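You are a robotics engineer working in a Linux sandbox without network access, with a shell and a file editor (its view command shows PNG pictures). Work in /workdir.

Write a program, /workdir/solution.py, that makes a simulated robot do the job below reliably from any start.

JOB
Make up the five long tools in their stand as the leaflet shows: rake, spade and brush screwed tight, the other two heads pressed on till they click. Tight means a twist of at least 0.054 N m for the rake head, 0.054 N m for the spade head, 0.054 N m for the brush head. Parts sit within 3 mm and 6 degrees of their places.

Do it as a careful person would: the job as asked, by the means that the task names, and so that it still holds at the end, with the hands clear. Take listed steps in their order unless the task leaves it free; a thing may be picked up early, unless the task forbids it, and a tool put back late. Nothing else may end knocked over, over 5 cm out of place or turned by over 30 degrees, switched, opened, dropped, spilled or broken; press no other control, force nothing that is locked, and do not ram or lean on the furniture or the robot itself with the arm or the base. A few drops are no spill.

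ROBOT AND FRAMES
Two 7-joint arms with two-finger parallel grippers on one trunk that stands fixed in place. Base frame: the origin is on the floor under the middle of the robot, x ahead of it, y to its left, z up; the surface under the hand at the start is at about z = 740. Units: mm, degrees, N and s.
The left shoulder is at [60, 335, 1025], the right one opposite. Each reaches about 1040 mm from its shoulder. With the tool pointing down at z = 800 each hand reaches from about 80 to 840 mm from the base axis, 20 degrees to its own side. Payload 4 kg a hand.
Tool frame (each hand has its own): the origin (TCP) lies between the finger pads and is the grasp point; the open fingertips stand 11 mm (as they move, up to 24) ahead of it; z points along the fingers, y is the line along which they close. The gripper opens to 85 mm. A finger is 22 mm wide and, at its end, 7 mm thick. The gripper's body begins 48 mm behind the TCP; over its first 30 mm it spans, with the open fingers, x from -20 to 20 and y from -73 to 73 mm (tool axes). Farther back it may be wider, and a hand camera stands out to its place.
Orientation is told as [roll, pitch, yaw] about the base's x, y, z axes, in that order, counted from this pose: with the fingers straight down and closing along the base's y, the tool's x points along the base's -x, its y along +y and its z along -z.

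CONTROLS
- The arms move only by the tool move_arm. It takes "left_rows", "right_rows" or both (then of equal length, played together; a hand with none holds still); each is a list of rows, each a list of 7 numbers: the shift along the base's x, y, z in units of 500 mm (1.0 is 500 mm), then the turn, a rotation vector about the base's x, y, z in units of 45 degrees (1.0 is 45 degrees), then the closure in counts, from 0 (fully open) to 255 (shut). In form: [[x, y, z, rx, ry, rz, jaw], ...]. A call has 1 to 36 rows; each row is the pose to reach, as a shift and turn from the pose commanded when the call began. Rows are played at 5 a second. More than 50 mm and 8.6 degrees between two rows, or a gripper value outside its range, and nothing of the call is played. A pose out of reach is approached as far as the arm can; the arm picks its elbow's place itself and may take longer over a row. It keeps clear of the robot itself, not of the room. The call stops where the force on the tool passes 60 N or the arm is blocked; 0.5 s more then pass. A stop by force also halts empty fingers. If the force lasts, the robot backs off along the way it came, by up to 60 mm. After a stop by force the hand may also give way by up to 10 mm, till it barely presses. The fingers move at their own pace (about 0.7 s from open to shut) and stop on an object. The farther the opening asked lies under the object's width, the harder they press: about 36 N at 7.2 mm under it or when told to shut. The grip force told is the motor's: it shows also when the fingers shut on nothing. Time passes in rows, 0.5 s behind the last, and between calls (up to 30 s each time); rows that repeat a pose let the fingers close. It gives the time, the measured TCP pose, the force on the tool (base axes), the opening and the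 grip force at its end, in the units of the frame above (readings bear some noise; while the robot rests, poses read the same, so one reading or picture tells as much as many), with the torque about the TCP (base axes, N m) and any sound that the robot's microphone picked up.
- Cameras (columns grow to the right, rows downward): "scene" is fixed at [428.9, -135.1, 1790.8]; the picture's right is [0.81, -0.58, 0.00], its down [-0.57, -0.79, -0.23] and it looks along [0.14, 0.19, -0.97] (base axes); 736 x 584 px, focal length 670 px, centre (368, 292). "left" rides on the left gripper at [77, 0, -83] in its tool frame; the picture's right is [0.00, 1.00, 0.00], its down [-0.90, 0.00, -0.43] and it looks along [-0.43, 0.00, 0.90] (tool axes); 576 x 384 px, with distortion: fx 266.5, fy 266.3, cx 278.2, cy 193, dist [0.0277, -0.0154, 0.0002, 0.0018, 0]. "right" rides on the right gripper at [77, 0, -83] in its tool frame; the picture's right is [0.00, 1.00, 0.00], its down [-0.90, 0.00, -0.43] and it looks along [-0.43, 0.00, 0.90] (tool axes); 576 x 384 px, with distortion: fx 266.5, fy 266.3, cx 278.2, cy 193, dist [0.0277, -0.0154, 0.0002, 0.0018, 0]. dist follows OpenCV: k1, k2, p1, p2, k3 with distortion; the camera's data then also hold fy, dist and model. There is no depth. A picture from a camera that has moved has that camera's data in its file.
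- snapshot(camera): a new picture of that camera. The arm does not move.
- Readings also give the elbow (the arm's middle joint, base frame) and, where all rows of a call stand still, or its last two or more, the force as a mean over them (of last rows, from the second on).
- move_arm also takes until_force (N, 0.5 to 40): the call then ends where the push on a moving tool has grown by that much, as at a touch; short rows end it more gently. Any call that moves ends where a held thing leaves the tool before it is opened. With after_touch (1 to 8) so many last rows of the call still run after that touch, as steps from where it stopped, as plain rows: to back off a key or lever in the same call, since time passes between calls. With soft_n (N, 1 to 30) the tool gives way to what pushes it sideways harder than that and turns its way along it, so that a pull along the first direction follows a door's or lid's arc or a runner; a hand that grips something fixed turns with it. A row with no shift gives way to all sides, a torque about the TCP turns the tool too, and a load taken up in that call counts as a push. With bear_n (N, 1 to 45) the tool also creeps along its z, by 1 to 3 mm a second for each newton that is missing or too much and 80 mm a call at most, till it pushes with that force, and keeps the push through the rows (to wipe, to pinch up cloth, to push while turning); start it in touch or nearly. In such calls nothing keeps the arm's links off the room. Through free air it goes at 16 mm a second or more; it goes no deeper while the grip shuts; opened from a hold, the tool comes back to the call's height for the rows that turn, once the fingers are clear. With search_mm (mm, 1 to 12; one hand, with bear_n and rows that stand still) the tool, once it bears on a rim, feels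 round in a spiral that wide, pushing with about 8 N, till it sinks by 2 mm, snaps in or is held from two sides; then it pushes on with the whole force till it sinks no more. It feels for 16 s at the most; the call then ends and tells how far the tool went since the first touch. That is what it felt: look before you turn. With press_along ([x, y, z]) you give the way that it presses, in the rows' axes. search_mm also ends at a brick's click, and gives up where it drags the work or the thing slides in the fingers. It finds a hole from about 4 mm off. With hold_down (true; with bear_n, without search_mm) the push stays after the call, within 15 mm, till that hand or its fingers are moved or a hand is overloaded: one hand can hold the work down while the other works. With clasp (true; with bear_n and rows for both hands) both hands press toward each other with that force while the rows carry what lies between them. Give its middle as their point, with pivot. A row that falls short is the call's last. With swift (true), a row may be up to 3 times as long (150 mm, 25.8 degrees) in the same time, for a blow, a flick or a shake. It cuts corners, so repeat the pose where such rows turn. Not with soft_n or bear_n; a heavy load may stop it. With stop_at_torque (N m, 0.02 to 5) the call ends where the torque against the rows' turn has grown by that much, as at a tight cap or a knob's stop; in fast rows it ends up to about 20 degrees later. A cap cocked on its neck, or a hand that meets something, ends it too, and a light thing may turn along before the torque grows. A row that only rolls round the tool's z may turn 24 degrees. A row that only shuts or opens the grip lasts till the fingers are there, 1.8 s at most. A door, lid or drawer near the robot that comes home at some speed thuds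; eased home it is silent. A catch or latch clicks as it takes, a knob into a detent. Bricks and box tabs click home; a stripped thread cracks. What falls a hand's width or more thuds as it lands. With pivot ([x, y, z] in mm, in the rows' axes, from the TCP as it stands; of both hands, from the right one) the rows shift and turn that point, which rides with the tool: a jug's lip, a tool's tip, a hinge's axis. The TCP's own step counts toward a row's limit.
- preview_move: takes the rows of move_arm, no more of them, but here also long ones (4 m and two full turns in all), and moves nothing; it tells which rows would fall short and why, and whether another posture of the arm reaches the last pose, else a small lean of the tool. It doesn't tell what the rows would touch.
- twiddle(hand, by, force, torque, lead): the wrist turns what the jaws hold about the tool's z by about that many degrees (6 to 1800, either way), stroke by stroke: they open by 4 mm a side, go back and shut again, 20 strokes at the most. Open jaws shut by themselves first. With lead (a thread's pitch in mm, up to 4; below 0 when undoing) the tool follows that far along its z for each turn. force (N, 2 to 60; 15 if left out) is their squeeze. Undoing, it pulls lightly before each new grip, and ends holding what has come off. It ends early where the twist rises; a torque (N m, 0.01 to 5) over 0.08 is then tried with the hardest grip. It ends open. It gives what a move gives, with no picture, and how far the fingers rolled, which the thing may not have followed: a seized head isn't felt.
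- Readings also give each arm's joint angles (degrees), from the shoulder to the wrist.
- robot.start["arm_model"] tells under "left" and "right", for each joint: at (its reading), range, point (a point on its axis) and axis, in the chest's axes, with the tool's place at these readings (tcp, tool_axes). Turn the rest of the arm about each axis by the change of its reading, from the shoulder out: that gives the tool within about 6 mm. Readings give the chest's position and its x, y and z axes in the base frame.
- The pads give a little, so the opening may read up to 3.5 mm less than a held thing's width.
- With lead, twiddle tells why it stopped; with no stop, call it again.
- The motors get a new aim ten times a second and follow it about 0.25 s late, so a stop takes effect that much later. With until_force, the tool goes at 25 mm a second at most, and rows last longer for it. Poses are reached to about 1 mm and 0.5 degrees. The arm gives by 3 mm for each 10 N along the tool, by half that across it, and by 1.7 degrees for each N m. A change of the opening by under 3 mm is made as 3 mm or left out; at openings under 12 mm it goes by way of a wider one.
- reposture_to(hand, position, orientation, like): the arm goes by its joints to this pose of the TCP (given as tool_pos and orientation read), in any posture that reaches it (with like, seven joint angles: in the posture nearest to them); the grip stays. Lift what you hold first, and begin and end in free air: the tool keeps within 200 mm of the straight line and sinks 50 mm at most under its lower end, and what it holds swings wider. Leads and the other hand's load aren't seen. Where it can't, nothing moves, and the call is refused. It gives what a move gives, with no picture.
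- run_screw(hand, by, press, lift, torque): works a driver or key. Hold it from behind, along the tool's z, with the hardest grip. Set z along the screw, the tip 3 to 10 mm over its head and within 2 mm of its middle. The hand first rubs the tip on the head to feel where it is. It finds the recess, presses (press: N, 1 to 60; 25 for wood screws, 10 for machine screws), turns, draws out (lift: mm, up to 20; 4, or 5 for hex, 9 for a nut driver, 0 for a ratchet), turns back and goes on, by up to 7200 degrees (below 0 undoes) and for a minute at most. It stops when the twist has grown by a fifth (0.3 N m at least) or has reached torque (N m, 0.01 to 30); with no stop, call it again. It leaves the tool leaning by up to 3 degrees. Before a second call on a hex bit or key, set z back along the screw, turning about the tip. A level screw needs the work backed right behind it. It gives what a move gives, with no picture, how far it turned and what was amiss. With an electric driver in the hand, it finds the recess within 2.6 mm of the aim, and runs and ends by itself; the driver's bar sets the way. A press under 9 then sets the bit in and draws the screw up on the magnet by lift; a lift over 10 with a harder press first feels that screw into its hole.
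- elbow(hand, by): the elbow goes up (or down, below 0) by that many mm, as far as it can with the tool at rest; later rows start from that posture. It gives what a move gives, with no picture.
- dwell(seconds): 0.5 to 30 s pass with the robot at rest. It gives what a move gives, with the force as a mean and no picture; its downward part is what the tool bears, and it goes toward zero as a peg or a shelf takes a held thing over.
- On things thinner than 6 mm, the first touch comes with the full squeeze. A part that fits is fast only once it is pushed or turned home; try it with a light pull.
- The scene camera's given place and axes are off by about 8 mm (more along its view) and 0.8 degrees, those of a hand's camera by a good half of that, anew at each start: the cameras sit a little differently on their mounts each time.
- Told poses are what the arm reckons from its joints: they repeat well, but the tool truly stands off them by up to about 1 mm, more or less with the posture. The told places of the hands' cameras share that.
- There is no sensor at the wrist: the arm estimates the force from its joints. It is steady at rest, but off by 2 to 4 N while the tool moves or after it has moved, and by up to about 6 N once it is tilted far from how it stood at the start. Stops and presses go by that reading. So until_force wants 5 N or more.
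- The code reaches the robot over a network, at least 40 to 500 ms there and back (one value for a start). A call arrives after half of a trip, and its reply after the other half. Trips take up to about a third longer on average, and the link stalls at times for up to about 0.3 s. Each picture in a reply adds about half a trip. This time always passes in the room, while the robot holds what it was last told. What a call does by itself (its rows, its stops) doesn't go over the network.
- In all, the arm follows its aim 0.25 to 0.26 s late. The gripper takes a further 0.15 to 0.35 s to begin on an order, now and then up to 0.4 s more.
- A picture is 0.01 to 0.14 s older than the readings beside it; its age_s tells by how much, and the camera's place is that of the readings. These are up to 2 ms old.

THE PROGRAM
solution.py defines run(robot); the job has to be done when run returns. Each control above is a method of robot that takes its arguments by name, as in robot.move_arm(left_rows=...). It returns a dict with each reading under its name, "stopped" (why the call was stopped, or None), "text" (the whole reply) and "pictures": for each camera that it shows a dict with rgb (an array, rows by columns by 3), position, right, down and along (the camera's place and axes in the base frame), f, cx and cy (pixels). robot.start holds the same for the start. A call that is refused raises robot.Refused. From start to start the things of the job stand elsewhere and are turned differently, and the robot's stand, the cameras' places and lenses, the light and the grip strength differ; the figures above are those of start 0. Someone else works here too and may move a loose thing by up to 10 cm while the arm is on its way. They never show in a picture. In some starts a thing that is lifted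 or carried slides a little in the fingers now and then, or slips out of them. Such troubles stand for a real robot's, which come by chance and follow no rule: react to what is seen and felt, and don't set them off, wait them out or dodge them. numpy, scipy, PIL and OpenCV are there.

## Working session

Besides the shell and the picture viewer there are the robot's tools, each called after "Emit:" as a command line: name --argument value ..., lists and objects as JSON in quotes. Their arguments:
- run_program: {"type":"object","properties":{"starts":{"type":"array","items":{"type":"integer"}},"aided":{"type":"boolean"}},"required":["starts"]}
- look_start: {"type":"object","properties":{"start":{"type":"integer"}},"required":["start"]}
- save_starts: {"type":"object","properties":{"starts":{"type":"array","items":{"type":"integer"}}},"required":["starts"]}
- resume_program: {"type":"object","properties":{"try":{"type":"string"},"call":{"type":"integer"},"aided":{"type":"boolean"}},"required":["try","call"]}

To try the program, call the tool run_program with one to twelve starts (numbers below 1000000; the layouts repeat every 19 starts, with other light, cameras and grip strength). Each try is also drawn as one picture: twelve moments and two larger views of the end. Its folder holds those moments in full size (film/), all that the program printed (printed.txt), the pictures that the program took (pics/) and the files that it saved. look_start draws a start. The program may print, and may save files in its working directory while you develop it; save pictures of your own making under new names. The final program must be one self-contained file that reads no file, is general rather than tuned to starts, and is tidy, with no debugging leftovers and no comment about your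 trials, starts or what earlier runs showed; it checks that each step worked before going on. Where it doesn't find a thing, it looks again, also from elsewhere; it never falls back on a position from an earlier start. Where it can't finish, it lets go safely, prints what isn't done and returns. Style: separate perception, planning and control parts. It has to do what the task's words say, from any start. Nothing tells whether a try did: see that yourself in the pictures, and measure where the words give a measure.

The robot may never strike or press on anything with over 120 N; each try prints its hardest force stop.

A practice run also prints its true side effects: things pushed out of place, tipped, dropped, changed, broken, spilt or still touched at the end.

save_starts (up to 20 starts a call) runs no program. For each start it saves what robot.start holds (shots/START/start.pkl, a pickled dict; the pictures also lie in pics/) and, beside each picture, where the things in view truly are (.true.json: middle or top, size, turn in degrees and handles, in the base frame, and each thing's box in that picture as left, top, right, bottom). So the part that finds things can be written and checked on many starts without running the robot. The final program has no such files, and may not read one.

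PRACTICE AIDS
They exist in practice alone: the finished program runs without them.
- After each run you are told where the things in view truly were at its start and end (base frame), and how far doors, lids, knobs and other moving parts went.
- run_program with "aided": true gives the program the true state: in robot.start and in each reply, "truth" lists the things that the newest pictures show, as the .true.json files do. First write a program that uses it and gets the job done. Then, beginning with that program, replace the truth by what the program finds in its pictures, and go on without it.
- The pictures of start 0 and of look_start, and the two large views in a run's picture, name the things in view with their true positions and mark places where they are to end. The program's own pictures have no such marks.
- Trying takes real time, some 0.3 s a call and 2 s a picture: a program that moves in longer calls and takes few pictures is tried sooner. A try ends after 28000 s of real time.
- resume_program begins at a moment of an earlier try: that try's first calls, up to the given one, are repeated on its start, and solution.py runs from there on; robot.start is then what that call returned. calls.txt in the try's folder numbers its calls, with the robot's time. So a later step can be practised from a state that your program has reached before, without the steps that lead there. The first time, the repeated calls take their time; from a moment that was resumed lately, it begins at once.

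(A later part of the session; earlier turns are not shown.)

Emit:
run_program --starts '[32,43,63,85,33,53,73,93,37]' --aided true

```text
start 32: the program ran to its end; ended at 1563 s after 808 calls; force stops 0; side effects: none; picture: runs/030_start32/film.png
truly, at the start (base frame, mm): tool stand middle [741.0, 59.0, 761.0], turned 92.0 degrees; red tool handle middle [578.0, 51.0, 748.0], turned -96.0 degrees; ferrule middle [785.0, 426.0, 747.0], turned -161.0 degrees; yellow tool handle middle [592.0, 243.0, 748.0], turned -90.0 degrees; ferrule middle [584.0, 405.0, 747.0], turned 98.0 degrees; green tool handle middle [595.0, 0.0, 748.0], turned -90.0 degrees; ferrule middle [744.0, 359.0, 747.0], turned -38.0 degrees; blue tool handle middle [591.0, 162.0, 748.0], turned -82.0 degrees; ferrule middle [658.0, 490.0, 747.0], turned 93.0 degrees; white tool handle middle [577.0, 117.0, 748.0], turned -90.0 degrees; ferrule middle [565.0, 366.0, 747.0], turned 2.0 degrees; rake head middle [849.0, 102.0, 745.0], turned -10.0 degrees; spade head middle [532.0, -55.0, 745.0], turned -32.0 degrees; brush head middle [629.0, -247.0, 747.0], turned 101.0 degrees; tamper head middle [718.0, -191.0, 751.0], turned 19.0 degrees; wiper head middle [603.0, -125.0, 748.0], turned -55.0 degrees
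truly, at the end (base frame, mm): tool stand middle [741.0, 59.0, 761.0], turned 92.0 degrees; red tool handle middle [736.0, -51.0, 830.0], turned -90.0 degrees; ferrule middle [733.0, 59.0, 837.0], turned 138.0 degrees; yellow tool handle middle [734.0, 4.0, 830.0], turned -90.0 degrees; ferrule middle [731.0, 113.0, 837.0], turned 39.0 degrees; green tool handle middle [733.0, 59.0, 830.0], turned -90.0 degrees; ferrule middle [736.0, -51.0, 837.0], turned -83.0 degrees; blue tool handle middle [731.0, 114.0, 830.0], turned -88.0 degrees; ferrule middle [729.0, 169.0, 837.0], turned 35.0 degrees; white tool handle middle [729.0, 169.0, 830.0], turned -88.0 degrees; ferrule middle [734.0, 4.0, 837.0], turned -24.0 degrees; rake head middle [736.0, -51.0, 922.0], turned 90.0 degrees; spade head middle [734.0, 4.0, 926.0], turned 87.0 degrees; brush head middle [733.0, 59.0, 920.0], turned -167.0 degrees; tamper head middle [731.0, 114.0, 921.0], turned -178.0 degrees; wiper head middle [729.0, 169.0, 923.0], turned 91.0 degrees
472 Setback: the fingers did not get the ferrule as they should.
1563 All five tools are made up.
1563 end, cpu 33, 87 pictures

start 43: the program ran to its end; ended at 1761 s after 869 calls; force stops 0; side effects: none; picture: runs/030_start43/film.png
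truly, at the start (base frame, mm): tool stand middle [734.0, 34.0, 761.0], turned -91.0 degrees; red tool handle middle [595.0, 0.0, 748.0], turned -90.0 degrees; ferrule middle [839.0, 244.0, 747.0], turned 154.0 degrees; yellow tool handle middle [587.0, 140.0, 748.0], turned -86.0 degrees; ferrule middle [740.0, 334.0, 747.0], turned 168.0 degrees; green tool handle middle [575.0, -52.0, 748.0], turned -95.0 degrees; ferrule middle [675.0, 270.0, 747.0], turned -120.0 degrees; blue tool handle middle [594.0, 100.0, 748.0], turned -89.0 degrees; ferrule middle [605.0, 215.0, 747.0], turned -68.0 degrees; white tool handle middle [595.0, 50.0, 748.0], turned -90.0 degrees; ferrule middle [664.0, 363.0, 747.0], turned 95.0 degrees; rake head middle [868.0, -48.0, 745.0], turned -17.0 degrees; spade head middle [738.0, -184.0, 745.0], turned 78.0 degrees; brush head middle [693.0, -275.0, 747.0], turned 149.0 degrees; tamper head middle [485.0, -113.0, 752.0], turned 13.0 degrees; wiper head middle [472.0, 29.0, 748.0], turned 65.0 degrees
truly, at the end (base frame, mm): tool stand middle [734.0, 34.0, 761.0], turned -91.0 degrees; red tool handle middle [745.0, 144.0, 830.0], turned -90.0 degrees; ferrule middle [745.0, 143.0, 837.0], turned -177.0 degrees; yellow tool handle middle [744.0, 88.0, 830.0], turned -94.0 degrees; ferrule middle [741.0, -21.0, 837.0], turned 122.0 degrees; green tool handle middle [742.0, 33.0, 830.0], turned -94.0 degrees; ferrule middle [742.0, 34.0, 837.0], turned -152.0 degrees; blue tool handle middle [740.0, -22.0, 830.0], turned -91.0 degrees; ferrule middle [744.0, 89.0, 837.0], turned -86.0 degrees; white tool handle middle [739.0, -77.0, 830.0], turned -91.0 degrees; ferrule middle [740.0, -77.0, 837.0], turned 50.0 degrees;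 rake head middle [745.0, 144.0, 922.0], turned 88.0 degrees; spade head middle [744.0, 88.0, 926.0], turned 88.0 degrees; brush head middle [742.0, 33.0, 920.0], turned -176.0 degrees; tamper head middle [741.0, -21.0, 921.0], turned 173.0 degrees; wiper head middle [740.0, -76.0, 923.0], turned 88.0 degrees
992 Setback: the rake did not get tight.
1761 All five tools are made up.
1761 end, cpu 23, 86 pictures

start 63: the program ran to its end; ended at 1615 s after 771 calls; force stops 0; side effects: none; picture: runs/030_start63/film.png
truly, at the start (base frame, mm): tool stand middle [713.0, 157.0, 761.0], turned -91.0 degrees; red tool handle middle [533.0, 99.0, 748.0], turned -84.0 degrees; ferrule middle [618.0, 335.0, 747.0], turned -2.0 degrees; yellow tool handle middle [529.0, 274.0, 748.0], turned -93.0 degrees; ferrule middle [637.0, 293.0, 747.0], turned -106.0 degrees; green tool handle middle [545.0, 50.0, 748.0], turned -90.0 degrees; ferrule middle [578.0, 438.0, 747.0], turned -45.0 degrees; blue tool handle middle [566.0, 198.0, 748.0], turned -100.0 degrees; ferrule middle [529.0, 382.0, 747.0], turned -160.0 degrees; white tool handle middle [545.0, 150.0, 748.0], turned -90.0 degrees; ferrule middle [770.0, 343.0, 747.0], turned -155.0 degrees; rake head middle [700.0, -220.0, 745.0], turned 179.0 degrees; spade head middle [648.0, -37.0, 745.0], turned 93.0 degrees; brush head middle [533.0, 4.0, 747.0], turned 172.0 degrees; tamper head middle [537.0, -59.0, 752.0], turned -105.0 degrees; wiper head middle [721.0, -62.0, 748.0], turned 101.0 degrees
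truly, at the end (base frame, mm): tool stand middle [713.0, 157.0, 761.0], turned -91.0 degrees; red tool handle middle [723.0, 268.0, 830.0], turned -92.0 degrees; ferrule middle [721.0, 158.0, 837.0], turned -35.0 degrees; yellow tool handle middle [722.0, 212.0, 830.0], turned -91.0 degrees; ferrule middle [722.0, 213.0, 837.0], turned -123.0 degrees; green tool handle middle [721.0, 157.0, 830.0], turned -93.0 degrees; ferrule middle [719.0, 48.0, 837.0], turned -105.0 degrees; blue tool handle middle [720.0, 102.0, 830.0], turned -91.0 degrees; ferrule middle [721.0, 102.0, 837.0], turned 140.0 degrees; white tool handle middle [720.0, 48.0, 830.0], turned -91.0 degrees; ferrule middle [723.0, 268.0, 837.0], turned -128.0 degrees; rake head middle [723.0, 268.0, 922.0], turned 91.0 degrees; spade head middle [722.0, 212.0, 926.0], turned 89.0 degrees; brush head middle [721.0, 157.0, 920.0], turned -177.0 degrees; tamper head middle [721.0, 103.0, 921.0], turned 174.0 degrees; wiper head middle [721.0, 47.0, 923.0], turned 89.0 degrees
1615 All five tools are made up.
1615 end, cpu 20, 77 pictures

start 85: the program ran to its end; ended at 1557 s after 805 calls; force stops 0; side effects: none; picture: runs/030_start85/film.png
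truly, at the start (base frame, mm): tool stand middle [642.0, -45.0, 761.0], turned -91.0 degrees; red tool handle middle [476.0, -56.0, 748.0], turned -98.0 degrees; ferrule middle [661.0, 320.0, 747.0], turned -48.0 degrees; yellow tool handle middle [469.0, 100.0, 748.0], turned -90.0 degrees; ferrule middle [419.0, 238.0, 747.0], turned 139.0 degrees; green tool handle middle [492.0, -140.0, 748.0], turned -113.0 degrees; ferrule middle [730.0, 229.0, 747.0], turned -21.0 degrees; blue tool handle middle [502.0, 46.0, 748.0], turned -94.0 degrees; ferrule middle [729.0, 49.0, 747.0], turned -161.0 degrees; white tool handle middle [482.0, -3.0, 748.0], turned -96.0 degrees; ferrule middle [520.0, 302.0, 747.0], turned -35.0 degrees; rake head middle [480.0, -246.0, 745.0], turned 62.0 degrees; spade head middle [491.0, -312.0, 745.0], turned -116.0 degrees; brush head middle [541.0, 144.0, 747.0], turned -6.0 degrees; tamper head middle [836.0, -208.0, 751.0], turned 154.0 degrees; wiper head middle [737.0, -177.0, 748.0], turned 93.0 degrees
truly, at the end (base frame, mm): tool stand middle [617.0, -49.0, 761.0], turned -100.0 degrees; red tool handle middle [645.0, 58.0, 830.0], turned -100.0 degrees; ferrule middle [625.0, -49.0, 837.0], turned -116.0 degrees; yellow tool handle middle [635.0, 4.0, 830.0], turned -100.0 degrees; ferrule middle [615.0, -104.0, 837.0], turned 84.0 degrees; green tool handle middle [625.0, -50.0, 830.0], turned -100.0 degrees; ferrule middle [635.0, 5.0, 837.0], turned -45.0 degrees; blue tool handle middle [615.0, -104.0, 830.0], turned -100.0 degrees; ferrule middle [645.0, 59.0, 837.0], turned -153.0 degrees; white tool handle middle [605.0, -158.0, 830.0], turned -100.0 degrees; ferrule middle [604.0, -158.0, 837.0], turned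 -134.0 degrees; rake head middle [645.0, 58.0, 922.0], turned 84.0 degrees; spade head middle [635.0, 4.0, 926.0], turned 87.0 degrees; brush head middle [625.0, -50.0, 920.0], turned 159.0 degrees; tamper head middle [616.0, -104.0, 921.0], turned 159.0 degrees; wiper head middle [605.0, -158.0, 923.0], turned 79.0 degrees
413 Setback: the fingers did not get the ferrule as they should.
1478 Setback: the wiper is not on its stud.
1557 All five tools are made up.
1557 end, cpu 28, 95 pictures

start 33: the program ran to its end; ended at 1688 s after 862 calls; force stops 0; side effects: none; picture: runs/030_start33/film.png
truly, at the start (base frame, mm): tool stand middle [649.0, 60.0, 761.0], turned -92.0 degrees; red tool handle middle [490.0, -9.0, 748.0], turned -84.0 degrees; ferrule middle [638.0, 341.0, 747.0], turned -96.0 degrees; yellow tool handle middle [493.0, 154.0, 748.0], turned -85.0 degrees; ferrule middle [419.0, 337.0, 747.0], turned 22.0 degrees; green tool handle middle [495.0, -50.0, 748.0], turned -90.0 degrees; ferrule middle [751.0, 50.0, 747.0], turned 24.0 degrees; blue tool handle middle [498.0, 89.0, 748.0], turned -88.0 degrees; ferrule middle [744.0, 184.0, 747.0], turned 53.0 degrees; white tool handle middle [477.0, 42.0, 748.0], turned -91.0 degrees; ferrule middle [441.0, 253.0, 747.0], turned -53.0 degrees; rake head middle [417.0, -197.0, 745.0], turned -170.0 degrees; spade head middle [644.0, -156.0, 745.0], turned -135.0 degrees; brush head middle [535.0, -299.0, 747.0], turned 107.0 degrees; tamper head middle [418.0, -138.0, 752.0], turned -152.0 degrees; wiper head middle [551.0, -150.0, 748.0], turned -32.0 degrees
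truly, at the end (base frame, mm): tool stand middle [649.0, 60.0, 761.0], turned -92.0 degrees; red tool handle middle [661.0, 170.0, 830.0], turned -94.0 degrees; ferrule middle [657.0, 60.0, 837.0], turned -146.0 degrees; yellow tool handle middle [659.0, 115.0, 830.0], turned -94.0 degrees; ferrule middle [654.0, -50.0, 837.0], turned -54.0 degrees; green tool handle middle [657.0, 60.0, 830.0], turned -94.0 degrees; ferrule middle [659.0, 115.0, 837.0], turned 111.0 degrees; blue tool handle middle [655.0, 5.0, 830.0], turned -92.0 degrees; ferrule middle [661.0, 170.0, 837.0], turned 140.0 degrees; white tool handle middle [653.0, -50.0, 830.0], turned -92.0 degrees; ferrule middle [655.0, 5.0, 837.0], turned -115.0 degrees; rake head middle [661.0, 170.0, 922.0], turned 93.0 degrees; spade head middle [659.0, 115.0, 926.0], turned 83.0 degrees; brush head middle [657.0, 60.0, 920.0], turned 168.0 degrees; tamper head middle [655.0, 5.0, 921.0], turned 166.0 degrees; wiper head middle [653.0, -50.0, 923.0], turned 89.0 degrees
1517 Setback: the wiper is not on its stud.
1688 All five tools are made up.
1688 end, cpu 39, 94 pictures

start 53: the program ran to its end; ended at 1540 s after 800 calls; force stops 0; side effects: none; picture: runs/030_start53/film.png
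truly, at the start (base frame, mm): tool stand middle [721.0, 13.0, 761.0], turned -103.0 degrees; red tool handle middle [546.0, -40.0, 748.0], turned -96.0 degrees; ferrule middle [610.0, 239.0, 747.0], turned -44.0 degrees; yellow tool handle middle [540.0, 101.0, 748.0], turned -102.0 degrees; ferrule middle [644.0, 273.0, 747.0], turned 1.0 degrees; green tool handle middle [602.0, -170.0, 748.0], turned -95.0 degrees; ferrule middle [488.0, 193.0, 747.0], turned 171.0 degrees; blue tool handle middle [528.0, 34.0, 748.0], turned -88.0 degrees; ferrule middle [663.0, 225.0, 747.0], turned -54.0 degrees; white tool handle middle [545.0, 0.0, 748.0], turned -90.0 degrees; ferrule middle [735.0, 259.0, 747.0], turned 143.0 degrees; rake head middle [790.0, -322.0, 745.0], turned 4.0 degrees; spade head middle [472.0, -171.0, 745.0], turned 148.0 degrees; brush head middle [715.0, -313.0, 747.0], turned -163.0 degrees; tamper head middle [544.0, -251.0, 751.0], turned -105.0 degrees; wiper head middle [627.0, -332.0, 748.0], turned 114.0 degrees
truly, at the end (base frame, mm): tool stand middle [721.0, 13.0, 761.0], turned -103.0 degrees; red tool handle middle [754.0, 119.0, 830.0], turned -103.0 degrees; ferrule middle [729.0, 12.0, 837.0], turned -72.0 degrees; yellow tool handle middle [741.0, 65.0, 830.0], turned -105.0 degrees; ferrule middle [715.0, -42.0, 837.0], turned -43.0 degrees; green tool handle middle [729.0, 11.0, 830.0], turned -105.0 degrees; ferrule middle [703.0, -95.0, 837.0], turned 159.0 degrees; blue tool handle middle [715.0, -42.0, 830.0], turned -104.0 degrees; ferrule middle [754.0, 119.0, 837.0], turned -66.0 degrees; white tool handle middle [703.0, -95.0, 830.0], turned -103.0 degrees; ferrule middle [741.0, 65.0, 837.0], turned 98.0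 degrees; rake head middle [754.0, 119.0, 922.0], turned 82.0 degrees; spade head middle [741.0, 65.0, 926.0], turned 77.0 degrees; brush head middle [729.0, 11.0, 920.0], turned 151.0 degrees; tamper head middle [715.0, -42.0, 921.0], turned 157.0 degrees; wiper head middle [703.0, -95.0, 923.0], turned 84.0 degrees
1540 All five tools are made up.
1540 end, cpu 20, 78 pictures

start 73: the program ran to its end; ended at 1620 s after 756 calls; force stops 0; side effects: none; picture: runs/030_start73/film.png
truly, at the start (base frame, mm): tool stand middle [649.0, 42.0, 761.0], turned -88.0 degrees; red tool handle middle [508.0, -38.0, 748.0], turned -92.0 degrees; ferrule middle [546.0, 189.0, 747.0], turned 92.0 degrees; yellow tool handle middle [502.0, 96.0, 748.0], turned -91.0 degrees; ferrule middle [565.0, 325.0, 747.0], turned -63.0 degrees; green tool handle middle [490.0, -107.0, 748.0], turned -103.0 degrees; ferrule middle [683.0, 271.0, 747.0], turned -114.0 degrees; blue tool handle middle [469.0, 44.0, 748.0], turned -80.0 degrees; ferrule middle [608.0, 309.0, 747.0], turned 55.0 degrees; white tool handle middle [495.0, 0.0, 748.0], turned -90.0 degrees; ferrule middle [545.0, 275.0, 747.0], turned -180.0 degrees; rake head middle [582.0, -317.0, 745.0], turned -157.0 degrees; spade head middle [715.0, -270.0, 745.0], turned 171.0 degrees; brush head middle [633.0, -230.0, 747.0], turned 95.0 degrees; tamper head middle [540.0, -208.0, 751.0], turned 175.0 degrees; wiper head middle [450.0, -206.0, 748.0], turned 131.0 degrees
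truly, at the end (base frame, mm): tool stand middle [649.0, 42.0, 761.0], turned -88.0 degrees; red tool handle middle [654.0, 153.0, 830.0], turned -90.0 degrees; ferrule middle [654.0, 153.0, 837.0], turned 77.0 degrees; yellow tool handle middle [655.0, 97.0, 830.0], turned -91.0 degrees; ferrule middle [660.0, -67.0, 837.0], turned -135.0 degrees; green tool handle middle [657.0, 43.0, 830.0], turned -91.0 degrees; ferrule middle [655.0, 98.0, 837.0], turned -129.0 degrees; blue tool handle middle [658.0, -12.0, 830.0], turned -88.0 degrees; ferrule middle [659.0, -12.0, 837.0], turned -18.0 degrees; white tool handle middle [659.0, -67.0, 830.0], turned -88.0 degrees; ferrule middle [657.0, 43.0, 837.0], turned 165.0 degrees; brush head middle [657.0, 43.0, 920.0], turned 166.0 degrees; wiper head middle [659.0, -67.0, 923.0], turned 91.0 degrees
1619 All five tools are made up.
1619 end, cpu 24, 79 pictures

start 93: the program ran to its end; ended at 1710 s after 786 calls; force stops 0; side effects: none; picture: runs/030_start93/film.png
truly, at the start (base frame, mm): tool stand middle [682.0, -61.0, 761.0], turned -99.0 degrees; red tool handle middle [482.0, -94.0, 748.0], turned -93.0 degrees; ferrule middle [591.0, 62.0, 747.0], turned 80.0 degrees; yellow tool handle middle [471.0, 86.0, 748.0], turned -80.0 degrees; ferrule middle [569.0, 159.0, 747.0], turned 169.0 degrees; green tool handle middle [496.0, -141.0, 748.0], turned -96.0 degrees; ferrule middle [747.0, 199.0, 747.0], turned -12.0 degrees; blue tool handle middle [487.0, -8.0, 748.0], turned -96.0 degrees; ferrule middle [581.0, 102.0, 747.0], turned 151.0 degrees; white tool handle middle [474.0, -50.0, 748.0], turned -90.0 degrees; ferrule middle [637.0, 122.0, 747.0], turned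 54.0 degrees; rake head middle [421.0, -286.0, 745.0], turned 116.0 degrees; spade head middle [772.0, -266.0, 745.0], turned -56.0 degrees; brush head middle [586.0, -290.0, 747.0], turned 110.0 degrees; tamper head middle [520.0, -275.0, 751.0], turned 4.0 degrees; wiper head middle [609.0, -400.0, 748.0], turned 126.0 degrees
truly, at the end (base frame, mm): tool stand middle [682.0, -61.0, 761.0], turned -99.0 degrees; red tool handle middle [707.0, 47.0, 830.0], turned -99.0 degrees; ferrule middle [699.0, -7.0, 837.0], turned 70.0 degrees; yellow tool handle middle [698.0, -8.0, 830.0], turned -101.0 degrees; ferrule middle [680.0, -115.0, 837.0], turned 159.0 degrees; green tool handle middle [690.0, -62.0, 830.0], turned -101.0 degrees; ferrule middle [671.0, -171.0, 837.0], turned -66.0 degrees; blue tool handle middle [680.0, -116.0, 830.0], turned -99.0 degrees; ferrule middle [690.0, -61.0, 837.0], turned 138.0 degrees; white tool handle middle [671.0, -171.0, 830.0], turned -99.0 degrees; ferrule middle [707.0, 47.0, 837.0], turned 45.0 degrees; rake head middle [707.0, 47.0, 922.0], turned 80.0 degrees; spade head middle [698.0, -8.0, 926.0], turned 82.0 degrees; brush head middle [690.0, -62.0, 920.0], turned 154.0 degrees; tamper head middle [680.0, -116.0, 921.0], turned -177.0 degrees; wiper head middle [672.0, -171.0, 923.0], turned 76.0 degrees
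1710 All five tools are made up.
1710 end, cpu 29, 83 pictures

start 37: the program ran to its end; ended at 1480 s after 738 calls; force stops 0; side effects: none; picture: runs/030_start37/film.png
truly, at the start (base frame, mm): tool stand middle [658.0, 76.0, 761.0], turned -90.0 degrees; red tool handle middle [502.0, -1.0, 748.0], turned -86.0 degrees; ferrule middle [716.0, 281.0, 747.0], turned 136.0 degrees; yellow tool handle middle [510.0, 228.0, 748.0], turned -76.0 degrees; ferrule middle [619.0, 407.0, 747.0], turned -14.0 degrees; green tool handle middle [496.0, -95.0, 748.0], turned -102.0 degrees; ferrule middle [494.0, 170.0, 747.0], turned 6.0 degrees; blue tool handle middle [476.0, 129.0, 748.0], turned -85.0 degrees; ferrule middle [507.0, 352.0, 747.0], turned -106.0 degrees; white tool handle middle [518.0, 75.0, 748.0], turned -86.0 degrees; ferrule middle [544.0, 323.0, 747.0], turned 112.0 degrees; rake head middle [620.0, -121.0, 745.0], turned -147.0 degrees; spade head middle [514.0, -158.0, 745.0], turned 77.0 degrees; brush head middle [571.0, -278.0, 747.0], turned 152.0 degrees; tamper head middle [748.0, -255.0, 751.0], turned -4.0 degrees; wiper head middle [691.0, -149.0, 748.0], turned -124.0 degrees
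truly, at the end (base frame, mm): tool stand middle [658.0, 76.0, 761.0], turned -90.0 degrees; red tool handle middle [666.0, 186.0, 830.0], turned -92.0 degrees; ferrule middle [666.0, 187.0, 837.0], turned -179.0 degrees; yellow tool handle middle [666.0, 131.0, 830.0], turned -91.0 degrees; ferrule middle [665.0, -34.0, 837.0], turned -59.0 degrees; green tool handle middle [666.0, 76.0, 830.0], turned -92.0 degrees; ferrule middle [666.0, 132.0, 837.0], turned -39.0 degrees; blue tool handle middle [665.0, 21.0, 830.0], turned -90.0 degrees; ferrule middle [665.0, 21.0, 837.0], turned -166.0 degrees; white tool handle middle [666.0, -34.0, 830.0], turned -90.0 degrees; ferrule middle [666.0, 76.0, 837.0], turned 51.0 degrees; rake head middle [666.0, 186.0, 922.0], turned 91.0 degrees; spade head middle [666.0, 131.0, 926.0], turned 84.0 degrees; brush head middle [666.0, 76.0, 920.0], turned 174.0 degrees; tamper head middle [665.0, 21.0, 921.0], turned 180.0 degrees; wiper head middle [666.0, -35.0, 923.0], turned 89.0 degrees
1480 All five tools are made up.
1480 end, cpu 19, 77 pictures
```

```bash
cd /workdir; ls; ls runs 2>/dev/null | tail -5; wc -l src/*; cat dev/tr.sh; cat dev/v1.py
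```

```text
dev
pics
runs
shots
solution.py
src
src_v1
src_v2
src_v3
start0
030_start53
030_start63
030_start73
030_start85
030_start93
    82 src/a_geom.py
   150 src/b_things.py
   133 src/c1_hand.py
   487 src/c2_job.py
    74 src/kin.py
   127 src/p1_space.py
    96 src/p2_motion.py
   382 src/p3_plans.py
   252 src/s1_picture.py
   156 src/s2_stand.py
   244 src/s4_parts.py
  2183 total
#!/bin/bash
# tr.sh run from to [width]
sed -e 's/\[ */[/g; s/  */ /g' /workdir/runs/$1/trace.txt | awk -v a=$2 -v b=$3 '{t=substr($1,2)+0; if (t>=a && t<=b) print}' | cut -c1-${4:-170}
from data import *
def get(run,idx):
    L=pickle.load(open(f'/workdir/runs/{run}/log.pkl','rb'))
    files=[f for f in sorted(glob.glob(f'/workdir/runs/{run}/pics/*.png'),key=lambda f:int(os.path.basename(f).split('_')[0])) if not os.path.basename(f).startswith('000')]
    out=[]
    for i in idx:
        e=L[i]; rgb=cv2.imread(files[i])[...,::-1]
        p=Picture(dict(e['data'],rgb=rgb),Pose(e['p'],e['R']),e['width'],np.r_[e['fix'],0,0,0][:9])
        p.e,p.truth,p.rgb,p.side,p.index=e,e['truth'],rgb,e['side'],i; out.append(p)
    return out
if __name__=='__main__':
    ims=[]
    for a in sys.argv[2:]:
        run,idx=a.split(':'); ims+=[label(p.rgb.copy(),f'{run} {p.index} {p.e["tag"]}') for p in get(run,map(int,idx.split(',')))]
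    wr('a.png',tile(ims,int(sys.argv[1])))
```

```bash
cd /workdir; cat src/c2_job.py
```

```text
# ======================================================================================================
# Control: both arms in the workplace
# ======================================================================================================

class Crew:
    """The two arms, of which one works at a time, and what they know of the workplace."""

    def __init__(self, robot):
        self.hands = self.left, self.right = Hand(robot, "left"), Hand(robot, "right")
        self.world, self.busy, self.rests = World(), None, {}
        self.world.wall = max(self.world.wall, self.left.pose.p[1] + 105.0)
        for hand in self.hands:
            poses = [Pose(np.array([440.0, hand.chain.shoulder[1] * share, 1170.0]), tool_axes(0.0))
                     for share in (0.95, 0.8)]
            self.rests[hand] = next(Planner(hand.chain, hand.q, self.world).look(poses))

    def other(self, hand):
        return self.left if hand is self.right else self.right

    def planner(self, hand, world=None):
        other = self.other(hand)
        return Planner(hand.chain, hand.q, world or self.world, arm_blocks(other.chain, self.rests[other]))

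    def best(self, plan_with):
        """The cheaper of the two hands' plans, with the hand in place of the cost, or None."""
        plans = [(plan_with(self.planner(hand)), hand) for hand in self.hands]
        plans = [(plan[0] + 15.0 * (hand is not self.busy), hand, *plan[1:]) for plan, hand in plans if plan]
        return min(plans, key=lambda plan: plan[0])[1:] if plans else None

    def travel(self, hand, postures):
        """Goes through free air to the first of the postures to which there is a way."""
        other = self.other(hand)
        if self.busy is other:
            self.park(other)
        self.busy = hand
        reach = Reach(hand.chain, obstacles(self.world) + arm_blocks(other.chain, other.q), hand.opening, hand.load)
        goals, rest = list(islice(postures, 8)), self.rests[hand]
        ways = chain((stops for q in goals for stops in ([q], [rest, q])),
                     ([via, q] for q in goals[:2] for via in reach.byways(hand.q, q)))
        for stops in ways:
            routes = [reach.route(start, goal) for start, goal in zip([hand.q] + stops, stops)]
            if None not in routes and all(hand.swing(leg) for leg in chain(*routes)):
                return
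        raise NoWay(f"the {hand.side} arm found no way")

    def park(self, hand):
        self.travel(hand, [self.rests[hand]])
        self.busy = None

    def look(self, poses, hand=None):
        """A picture from the first of the poses that the hand, or else either hand, can get to."""
        if hand is None:
            hands = sorted(self.hands, key=lambda hand: hand is not self.busy)
            hand = next((hand for hand in hands if any(True for _ in self.planner(hand).look(poses))), hands[0])
        self.travel(hand, self.planner(hand).look(poses))
        hand.open(85.0)
        return hand.picture()

    def looks(self, pose_lists, hand=None):
        """A picture for each list of poses, as far as they can be got to."""
        pictures = []
        for poses in pose_lists:
            with suppress(NoWay):
                pictures.append(self.look(poses, hand))
        return pictures

    # ---- finding things

    def look_round(self, turn_number=0):
        """Each hand's pictures of the mat from above; every other time from other spots."""
        near, far, middle, wide = [(480.0, 720.0, 40.0, 260.0), (550.0, 790.0, -50.0, 230.0),
                                   (440.0, 650.0, 130.0, 250.0)][turn_number % 3]
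        views = {}
        for hand in sorted(self.hands, key=lambda hand: hand is not self.busy):
            outer = min(middle + wide * np.sign(hand.chain.shoulder[1]), self.world.wall - 150.0)
            spots = [(near, outer), (far, outer), (far if hand is self.left else near, middle)]
            views[hand] = self.looks([[look_pose(np.array([x, y, TABLE]), height, 0.0, lean) for height in (350.0, 400.0)
                                       for lean in (STRAIGHT_DOWN, 18.0, 33.0, 10.0, 40.0)] for x, y in spots], hand)
        return views

    def locate_stand(self):
        """Looks round till the stand is found; gives the pictures."""
        for turn_number in range(3):
            views = self.look_round(turn_number)
            stand = find_stand(views[self.left] + views[self.right])
            if stand is not None:
                self.world.stand = stand
                return views
        raise Mishap("the stand is nowhere to be seen")

    def survey(self):
        """Finds the stand, the cameras' true places, the bounds of the workplace and the parts."""
        for hand in self.hands:
            hand.correct(np.zeros(9))
            self.park(hand)
        views, seen = self.locate_stand(), {}
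        pictures = views[self.left] + views[self.right]
        self.world = find_limits(pictures, self.world)
        for hand in sorted(self.hands, key=lambda hand: hand is not self.busy):
            stand, outward = self.world.stand, np.sign(hand.chain.shoulder[1])
            close = self.looks([[look_pose(stand.top, distance, stand.inward + outward * side * share, lean)
                                 for distance in (210.0, 250.0) for share in (1.0, 0.6, 0.0)]
                                for side, lean in ((25.0, 35.0), (0.0, 68.0), (-60.0, 40.0))], hand)
            seen[hand] = calibrate(views[hand] + close, stand)
            if seen[hand] is None:
                raise Mishap(f"the {hand.side} camera did not get a good view of the stand")
        if np.linalg.norm(seen[self.left][1].top - seen[self.right][1].top) > 12.0:
            raise Mishap("the two cameras do not agree on the stand")
        self.world.stand = mean_stand([stand for _, stand in seen.values()])
        for hand, (fix, stand) in seen.items():
            hand.correct(np.r_[fix, self.world.stand.top - stand.top])
            for picture in views[hand]:
                picture.correct(hand.fix)
        self.world = find_limits(pictures, self.world)
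        self.locate_parts(pictures, fallen=False)

    def locate_parts(self, pictures, fallen):
        """Finds the parts that are not in the stand: doubtful ones from close by, missing ones from elsewhere."""
        wanted = [kind for panel in LEAFLET for kind, slot in panel if (kind.role, slot) not in self.world.fitted]
        visited, turn_numbers = [np.zeros(3)], [1, 2]
        while True:
            found, count = find_parts(pictures, self.world, wanted, fallen), len(pictures)
            self.world.loose = [part for _, part in found]
            for quality, part in found:
                new = len(visited) < 12 and np.linalg.norm(visited - part.middle, axis=1).min() > 50.0
                if new and (quality < CLEAR or part.raised):
                    visited.append(part.middle)
                    pictures = pictures + self.looks(close_looks(part))
            if len(pictures) == count:
                if len(found) == len(wanted) or not turn_numbers:
                    return
                pictures = sum(self.look_round(turn_numbers.pop(0)).values(), pictures)

    def measure(self, picture, kind, slot):
        """How far above its home in the stand a part is, or None if the picture does not show it there."""
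        stand = refit_stand([picture], self.world)
        if stand is None:
            return None
        self.world.stand = stand
        quality, height = refit_seated(picture, self.world, kind, slot)
        return height if quality > FAINT and -3.0 < height < 8.0 else None

    def inspect(self, kind, slot, hand=None):
        """Looks at a part's place in the stand, from a second side if need be; gives what `measure` gives."""
        for side in (0.0, 25.0):
            poses = [inspection(self.world.stand, slot, distance, side * way, lean)
                     for distance in (235.0, 270.0) for way in (1, -1) for lean in (62.0, 54.0, 70.0)]
            height = self.measure(self.look(poses, hand), kind, slot)
            if height is not None:
                self.world.fitted.add((kind.role, slot))
                return height
        self.world.fitted.discard((kind.role, slot))
        return None

    # ---- taking and putting down

    def pick(self, part, hand, grasp, posture):
        """Has a close look at a part and lifts it; tells whether it did, or found it lying otherwise than planned for."""
        name = part.kind.name
        hand.open(grasp.opening)
        self.travel(hand, [posture])
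        quality, seen = refit_loose(hand.picture(), self.world, part)
        if quality < FAINT:
            raise Mishap(f"the {name} is not where it was")
        self.world.loose = self.world.without(part).loose + [seen]
        grasp = grasp_of(seen, grasp.style)
        if abs(seen.axis @ part.axis) < 0.9 or self.planner(hand).pick(seen, grasp, 1.0) is None:
            return False
        hand.go(grasp.hover)
        if self.reach_for(hand, grasp):
            hand.shut()
            if hand.holds(grasp.width):
                hand.load = grasp.held
                hand.go(grasp.lifted, step=12.0)
                if hand.holds(grasp.width):
                    self.world = self.world.without(seen)
                    return True
        self.world.missed.append((part.kind, grasp.style.side, grasp.style.lean))
        self.set_down(hand, grasp)
        raise Mishap(f"the fingers did not get the {name} as they should")

    @staticmethod
    def reach_for(hand, grasp):
        """Brings the open fingers gently round a part; tells whether they got there."""
        near = grasp.pose.shifted(-30.0 * grasp.pose.R[:, 2])
        for _ in range(2):
            hand.go(near, step=15.0)
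            hand.trim(near)
            hand.line(hand.aim.shifted(grasp.pose.p - near.p), step=5.0, until_force=9.0)
            if np.linalg.norm(hand.pose.p - grasp.pose.p) < 3.0:
                return True
        hand.go(near, step=15.0)
        return False

    def check_hold(self, hand):
        """Sees how the held part sits in the fingers; gives the picture less what the part hides."""
        picture, kind = hand.picture(), hand.load.kind
        quality, held = refit_held(picture, hand.load)
        if not hand.holds(kind.width) or quality < FAIR:
            raise Mishap(f"the {kind.name} has slipped")
        hand.load = held
        return picture.behind(corners_of([held.carried_to(picture.tool)]))

    def set_down(self, hand, grasp):
        """Lowers what the hand holds to the table, lets go and backs off."""
        if not hand.empty and hand.pose.p[2] > grasp.pose.p[2] + 2.0:
            hand.line(grasp.pose, step=4.0, until_force=8.0)
        hand.open(max(grasp.opening, hand.width + 8.0))
        hand.go(grasp.hover, step=15.0)

    def put_down(self, hand, suits):
        """Lays the held part on a free spot, if possible on one that suits."""
        spots = partial(self.planner(hand).put_down, hand.load, hand.width)
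        for part, grasp, posture in islice(chain(spots(suits), spots(lambda part: True)), 5):
            with suppress(NoWay):
                self.travel(hand, [posture])
                if hand.empty:
                    raise Mishap(f"the {part.kind.name} has slipped out")
                self.set_down(hand, grasp)
                self.world.loose.append(part)
                return
        raise Mishap("the part could not be put down")


# ======================================================================================================
# Control: the job
# ======================================================================================================

THREAD, TIGHT = 4 * 360.0, 0.054     # how far a head turns before it seats, and the twist asked for (N m)
FEELING = [(0, 0), (-1, 0), (1, 0), (0, 1), (0, -1), (-2, 0), (2, 0)]


class Job(Crew):
    def __init__(self, robot):
        super().__init__(robot)
        self.step, self.done, self.fastened, self.turned, self.upset = None, set(), set(), 0.0, False

    def run(self):
        try:
            self.persist(self.survey, self.let_go, 4)
            with suppress(GivenUp):
                self.persist(self.clear_the_way, self.take_stock, 4)
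            for panel in LEAFLET:
                self.persist(partial(self.work_through, panel), self.take_stock, 12)
        except GivenUp:
            print("Giving up.")
        finally:
            self.finish()

    def persist(self, action, recover, tries):
        """Does something; after each mishap it recovers and goes on, unless the same one keeps coming back."""
        setbacks = []
        while len(setbacks) < tries and setbacks[-4:] != setbacks[-1:] * 4 or not setbacks:
            try:
                if self.upset:
                    recover()
                    self.upset = False
                return action()
            except Mishap as mishap:
                print(f"Setback: {mishap}.")
                setbacks.append(str(mishap))
                self.upset = True
        raise GivenUp

    def let_go(self):
        """Gets the working hand empty and out into free air."""
        hand = self.busy
        if hand is None:
            return
        reach = Reach(hand.chain, obstacles(self.world), hand.opening, hand.load)
        if not hand.empty:
            if reach.hand_room([hand.pose]) < 5.0:
                hand.go(hand.aim.shifted(45.0 * Z), step=10.0)
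            self.put_down(hand, self.fits_later)
        else:
            hand.open(max(hand.width, SCREW_OPENING))
            if reach.hand_room([hand.pose]) < 10.0:
                hand.go(hand.aim.shifted(-55.0 * hand.aim.R[:, 2]), step=15.0)

    def take_stock(self):
        self.let_go()
        pictures = sum(self.locate_stand().values(), [])
        self.world.stand = refit_stand(pictures, self.world) or self.world.stand
        if self.step is not None:
            self.inspect(*self.step)
        self.locate_parts(pictures, fallen=True)

    def finish(self):
        for action in (self.let_go, self.drop_load, *(partial(self.park, hand) for hand in self.hands)):
            with suppress(Mishap):
                action()
        missing = [f"the {kind.name} at the {COLOURS[slot]} dot" for panel in LEAFLET for kind, slot in panel
                   if (kind, slot) not in self.done]
        print("Not done: " + ", ".join(missing) + "." if missing else "All five tools are made up.")

    def drop_load(self):
        """As a last resort, sets a held part down on whatever is below it."""
        hand = self.busy
        if hand is not None and not hand.empty:
            while hand.pose.p[2] > TABLE + 25.0 and not hand.sink(min(hand.pose.p[2] - TABLE - 20.0, 150.0), 8.0, 5.0):
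                if hand.aim is hand.pose:
                    break
            hand.open(40.0)
            hand.go(hand.aim.shifted(-55.0 * hand.aim.R[:, 2]), step=15.0)

    # ---- the order of work

    def fits_later(self, part):
        """Whether a part could be fitted from where it is when its turn comes."""
        number = next(n for n, panel in enumerate(LEAFLET) if part.kind in dict(panel))
        slot = 2 if part.kind is FERRULE else part.kind.slot
        left = [other for other in self.world.loose if any(other.kind in dict(panel) for panel in LEAFLET[number + 1:])]
        handles = {("handle", other) for other in SLOTS if other != slot or number > 0}
        later = replace(self.world, loose=left + [part], fitted=self.world.fitted | handles)
        return any(self.planner(hand, later).pick_and_fit(part, slot) for hand in self.hands)

    def move_one_of(self, parts):
        """Brings one of the parts to a better spot; tells whether a hand could get at any."""
        for part in parts:
            plan = self.best(lambda planner: planner.pick_to_move(part))
            if plan is not None:
                if self.pick(part, *plan):
                    self.put_down(plan[0], self.fits_later)
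                return True
        return False

    def clear_the_way(self):
        """Brings out the parts that would be out of reach once the handles stand."""
        awkward = [part for part in self.world.loose if not self.fits_later(part)]
        while self.move_one_of(awkward):
            awkward = [part for part in awkward if part in self.world.loose]

    def work_through(self, panel):
        """Does the steps of one panel of the leaflet, in whichever order their parts can be got at."""
        for _ in range(3 * len(panel)):
            steps = [step for step in panel if step not in self.done]
            if not steps:
                return
            if not any(self.make_up(*step) for step in steps):
                parts = [part for part in self.world.loose if part.kind in dict(steps)]
                if not parts:
                    raise Mishap(f"the {steps[0][0].name} is nowhere to be seen")
                hindering = sorted(self.world.loose, key=lambda other: gap_between(other, parts[0]))[1:2]
                if not self.move_one_of(parts + hindering):
                    raise Mishap(f"no hand can get at the {parts[0].kind.name}")
        raise Mishap("the work is not getting on")

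    def make_up(self, kind, slot):
        """Does one step of the leaflet; tells whether there was a way to."""
        if (kind.role, slot) not in self.world.fitted:
            hole = self.world.stand.hole(slot)
            parts = sorted((p for p in self.world.loose if p.kind is kind), key=lambda p: np.linalg.norm(p.middle - hole))
            plans = ((part, self.best(lambda planner: planner.pick_and_fit(part, slot))) for part in parts)
            part, plan = next(((part, plan) for part, plan in plans if plan is not None), (None, None))
            if plan is None:
                return False
            self.step = None
            if not self.pick(part, *plan):
                return True
            self.step, self.turned = (kind, slot), 0.0
            self.fit(plan[0], kind, slot)
        self.step = kind, slot
        if kind.role == "head" and kind not in self.fastened and (self.screw if kind.screwed else self.press)(kind):
            self.fastened.add(kind)
        height = self.inspect(kind, slot)
        if height is None or height > (2.0 if kind.role == "head" and kind not in self.fastened else 4.5):
            self.fastened.discard(kind)
            raise Mishap(f"the {kind.name} is not home")
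        self.done.add(self.step)
        return True

    # ---- fitting

    def fit(self, hand, kind, slot):
        """Takes the held part to the stand and puts it in; if it does not go in, measures anew."""
        self.check_hold(hand)
        for aside in (0.0, 25.0, -25.0, 0.0):
            fitting = self.sight(hand, kind, slot, aside)
            if fitting is not None and self.lower(hand, kind, fitting):
                hand.open(kind.width + 10.0)
                self.world.fitted.add((kind.role, slot))
                hand.go(hand.aim.shifted(fitting.withdrawn.p - fitting.home.p), step=15.0)
                return
        raise Mishap(f"the {kind.name} did not go in")

    def sight(self, hand, kind, slot, aside):
        """Measures the held part and the stand in one picture. Gives the way in, or None if the stand is not
        where it was or the part has slid so far that the way has to be planned anew."""
        planned, plan = hand.load, self.planner(hand).fit(hand.load, slot, aside)
        if plan is None:
            raise Mishap(f"the {kind.name} cannot be fitted as it is held")
        self.travel(hand, plan[2])
        picture = self.check_hold(hand)
        stand = refit_stand([picture], self.world)
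        self.world.stand = stand or recover_stand(picture, self.world) or self.world.stand
        if stand is None or np.linalg.norm(planned.pose.way_to(hand.load.pose), axis=1).max() > 10.0:
            return None
        return Fitting.of(hand.load, stand.seated(kind, slot), plan[1].swing)

    def lower(self, hand, kind, fitting):
        """Feels the part down into or onto its place, at spots round the one that was seen; tells whether it went."""
        depth, force, needed, pitch = {"handle": (14.0, 8.0, 8.0, 1.7), "ferrule": (22.0, 8.0, 16.0, 1.5),
                                       "head": (22.0, 13.0, 3.5, 2.4)}[kind.role]
        rim, home = fitting.home.p[2] + fitting.drop, fitting.home.p[2]
        hand.go(fitting.approach, step=15.0, turn_step=5.0)
        hand.go(fitting.entry, step=15.0)
        for back, aside in FEELING:
            above = fitting.above.shifted(pitch * (back * fitting.away + aside * np.cross(Z, fitting.away)))
            hand.go(above, step=10.0)
            hand.trim(above)
            hand.sink(6.0 + depth, force)
            if not hand.holds(kind.width):
                raise Mishap(f"the {kind.name} has slipped")
            if home - 2.0 < hand.pose.p[2] < rim - needed:
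                if kind.role != "head":
                    hand.sink(hand.pose.p[2] - home + 2.0, 10.0, step=5.0)
                return True
            hand.go(hand.aim.shifted((above.p[2] - hand.aim.p[2]) * Z), step=10.0)
        hand.go(fitting.entry)
        hand.go(fitting.approach)
        return False

    def come_to(self, head, plan_with):
        """Brings a hand before a head on its stud and has a look. Gives the hand, its plan and the head's home."""
        plan = self.best(plan_with)
        if plan is None:
            raise Mishap(f"no hand can get at the {head.name} on its handle")
        hand, move, postures = plan
        self.travel(hand, postures)
        hand.open(85.0)
        if self.measure(hand.picture(), head, head.slot) is None and self.inspect(head, head.slot, hand) is None:
            raise Mishap(f"the {head.name} is not on its stud")
        self.travel(hand, postures)
        return hand, replace(move, axis=self.world.stand.seated(head, head.slot).pose.p)

    def press(self, head):
        """Presses a head on with the side of the shut fingers; tells whether it clicked."""
        hand, press = self.come_to(head, lambda planner: planner.pressing(head))
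        hand.shut()
        hand.go(press.entry, step=15.0, turn_step=5.0)
        hand.go(press.over, step=15.0)
        clicks = hand.clicks
        for force in (28.0, 38.0):
            if hand.clicks == clicks:
                hand.sink(15.0 + 1.3 * force, force, step=3.0)
                hand.go(press.over, step=10.0)
        hand.go(press.entry, step=15.0)
        return hand.clicks > clicks

    def screw(self, head):
        """Turns a head stroke by stroke till it resists with the twist that is asked for."""
        hand, stroke = self.come_to(head, lambda planner: planner.screwing(head))
        hand.open(SCREW_OPENING)
        hand.go(stroke.entry, step=15.0, turn_step=5.0)
        hand.go(stroke.at(0.5), step=12.0)
        hand.follow((SCREW_OPENING, stroke.through(0.5, 0.0)))
        forth, back = (0.0, stroke.through(0.0, 1.0)), (SCREW_OPENING, stroke.through(1.0, 0.0))
        firm, limit = 0, max(self.turned, THREAD) + 720.0
        while True:
            self.turned += stroke.angle
            if self.turned <= THREAD and self.turned % 360 > stroke.angle:
                hand.follow(forth, back)
                continue
            hand.follow(forth)
            gripped, twist = hand.holds(head.width), hand.twist_about(stroke.axis)
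            hand.open(SCREW_OPENING)
            twist -= hand.twist_about(stroke.axis)
            note("twist", head.name, self.turned, round(twist, 3), gripped)
            firm = firm + 1 if twist > TIGHT and self.turned > THREAD else 0
            if firm == 2 or not gripped or self.turned > limit:
                break
            hand.follow(back)
        hand.follow((SCREW_OPENING, stroke.through(1.0, 0.5)))
        hand.go(stroke.entry, step=15.0)
        if firm < 2:
            raise Mishap(f"the {head.name} did not get tight")
        return True


def note(*what):
    pass


def run(robot):
    Job(robot).run()
```

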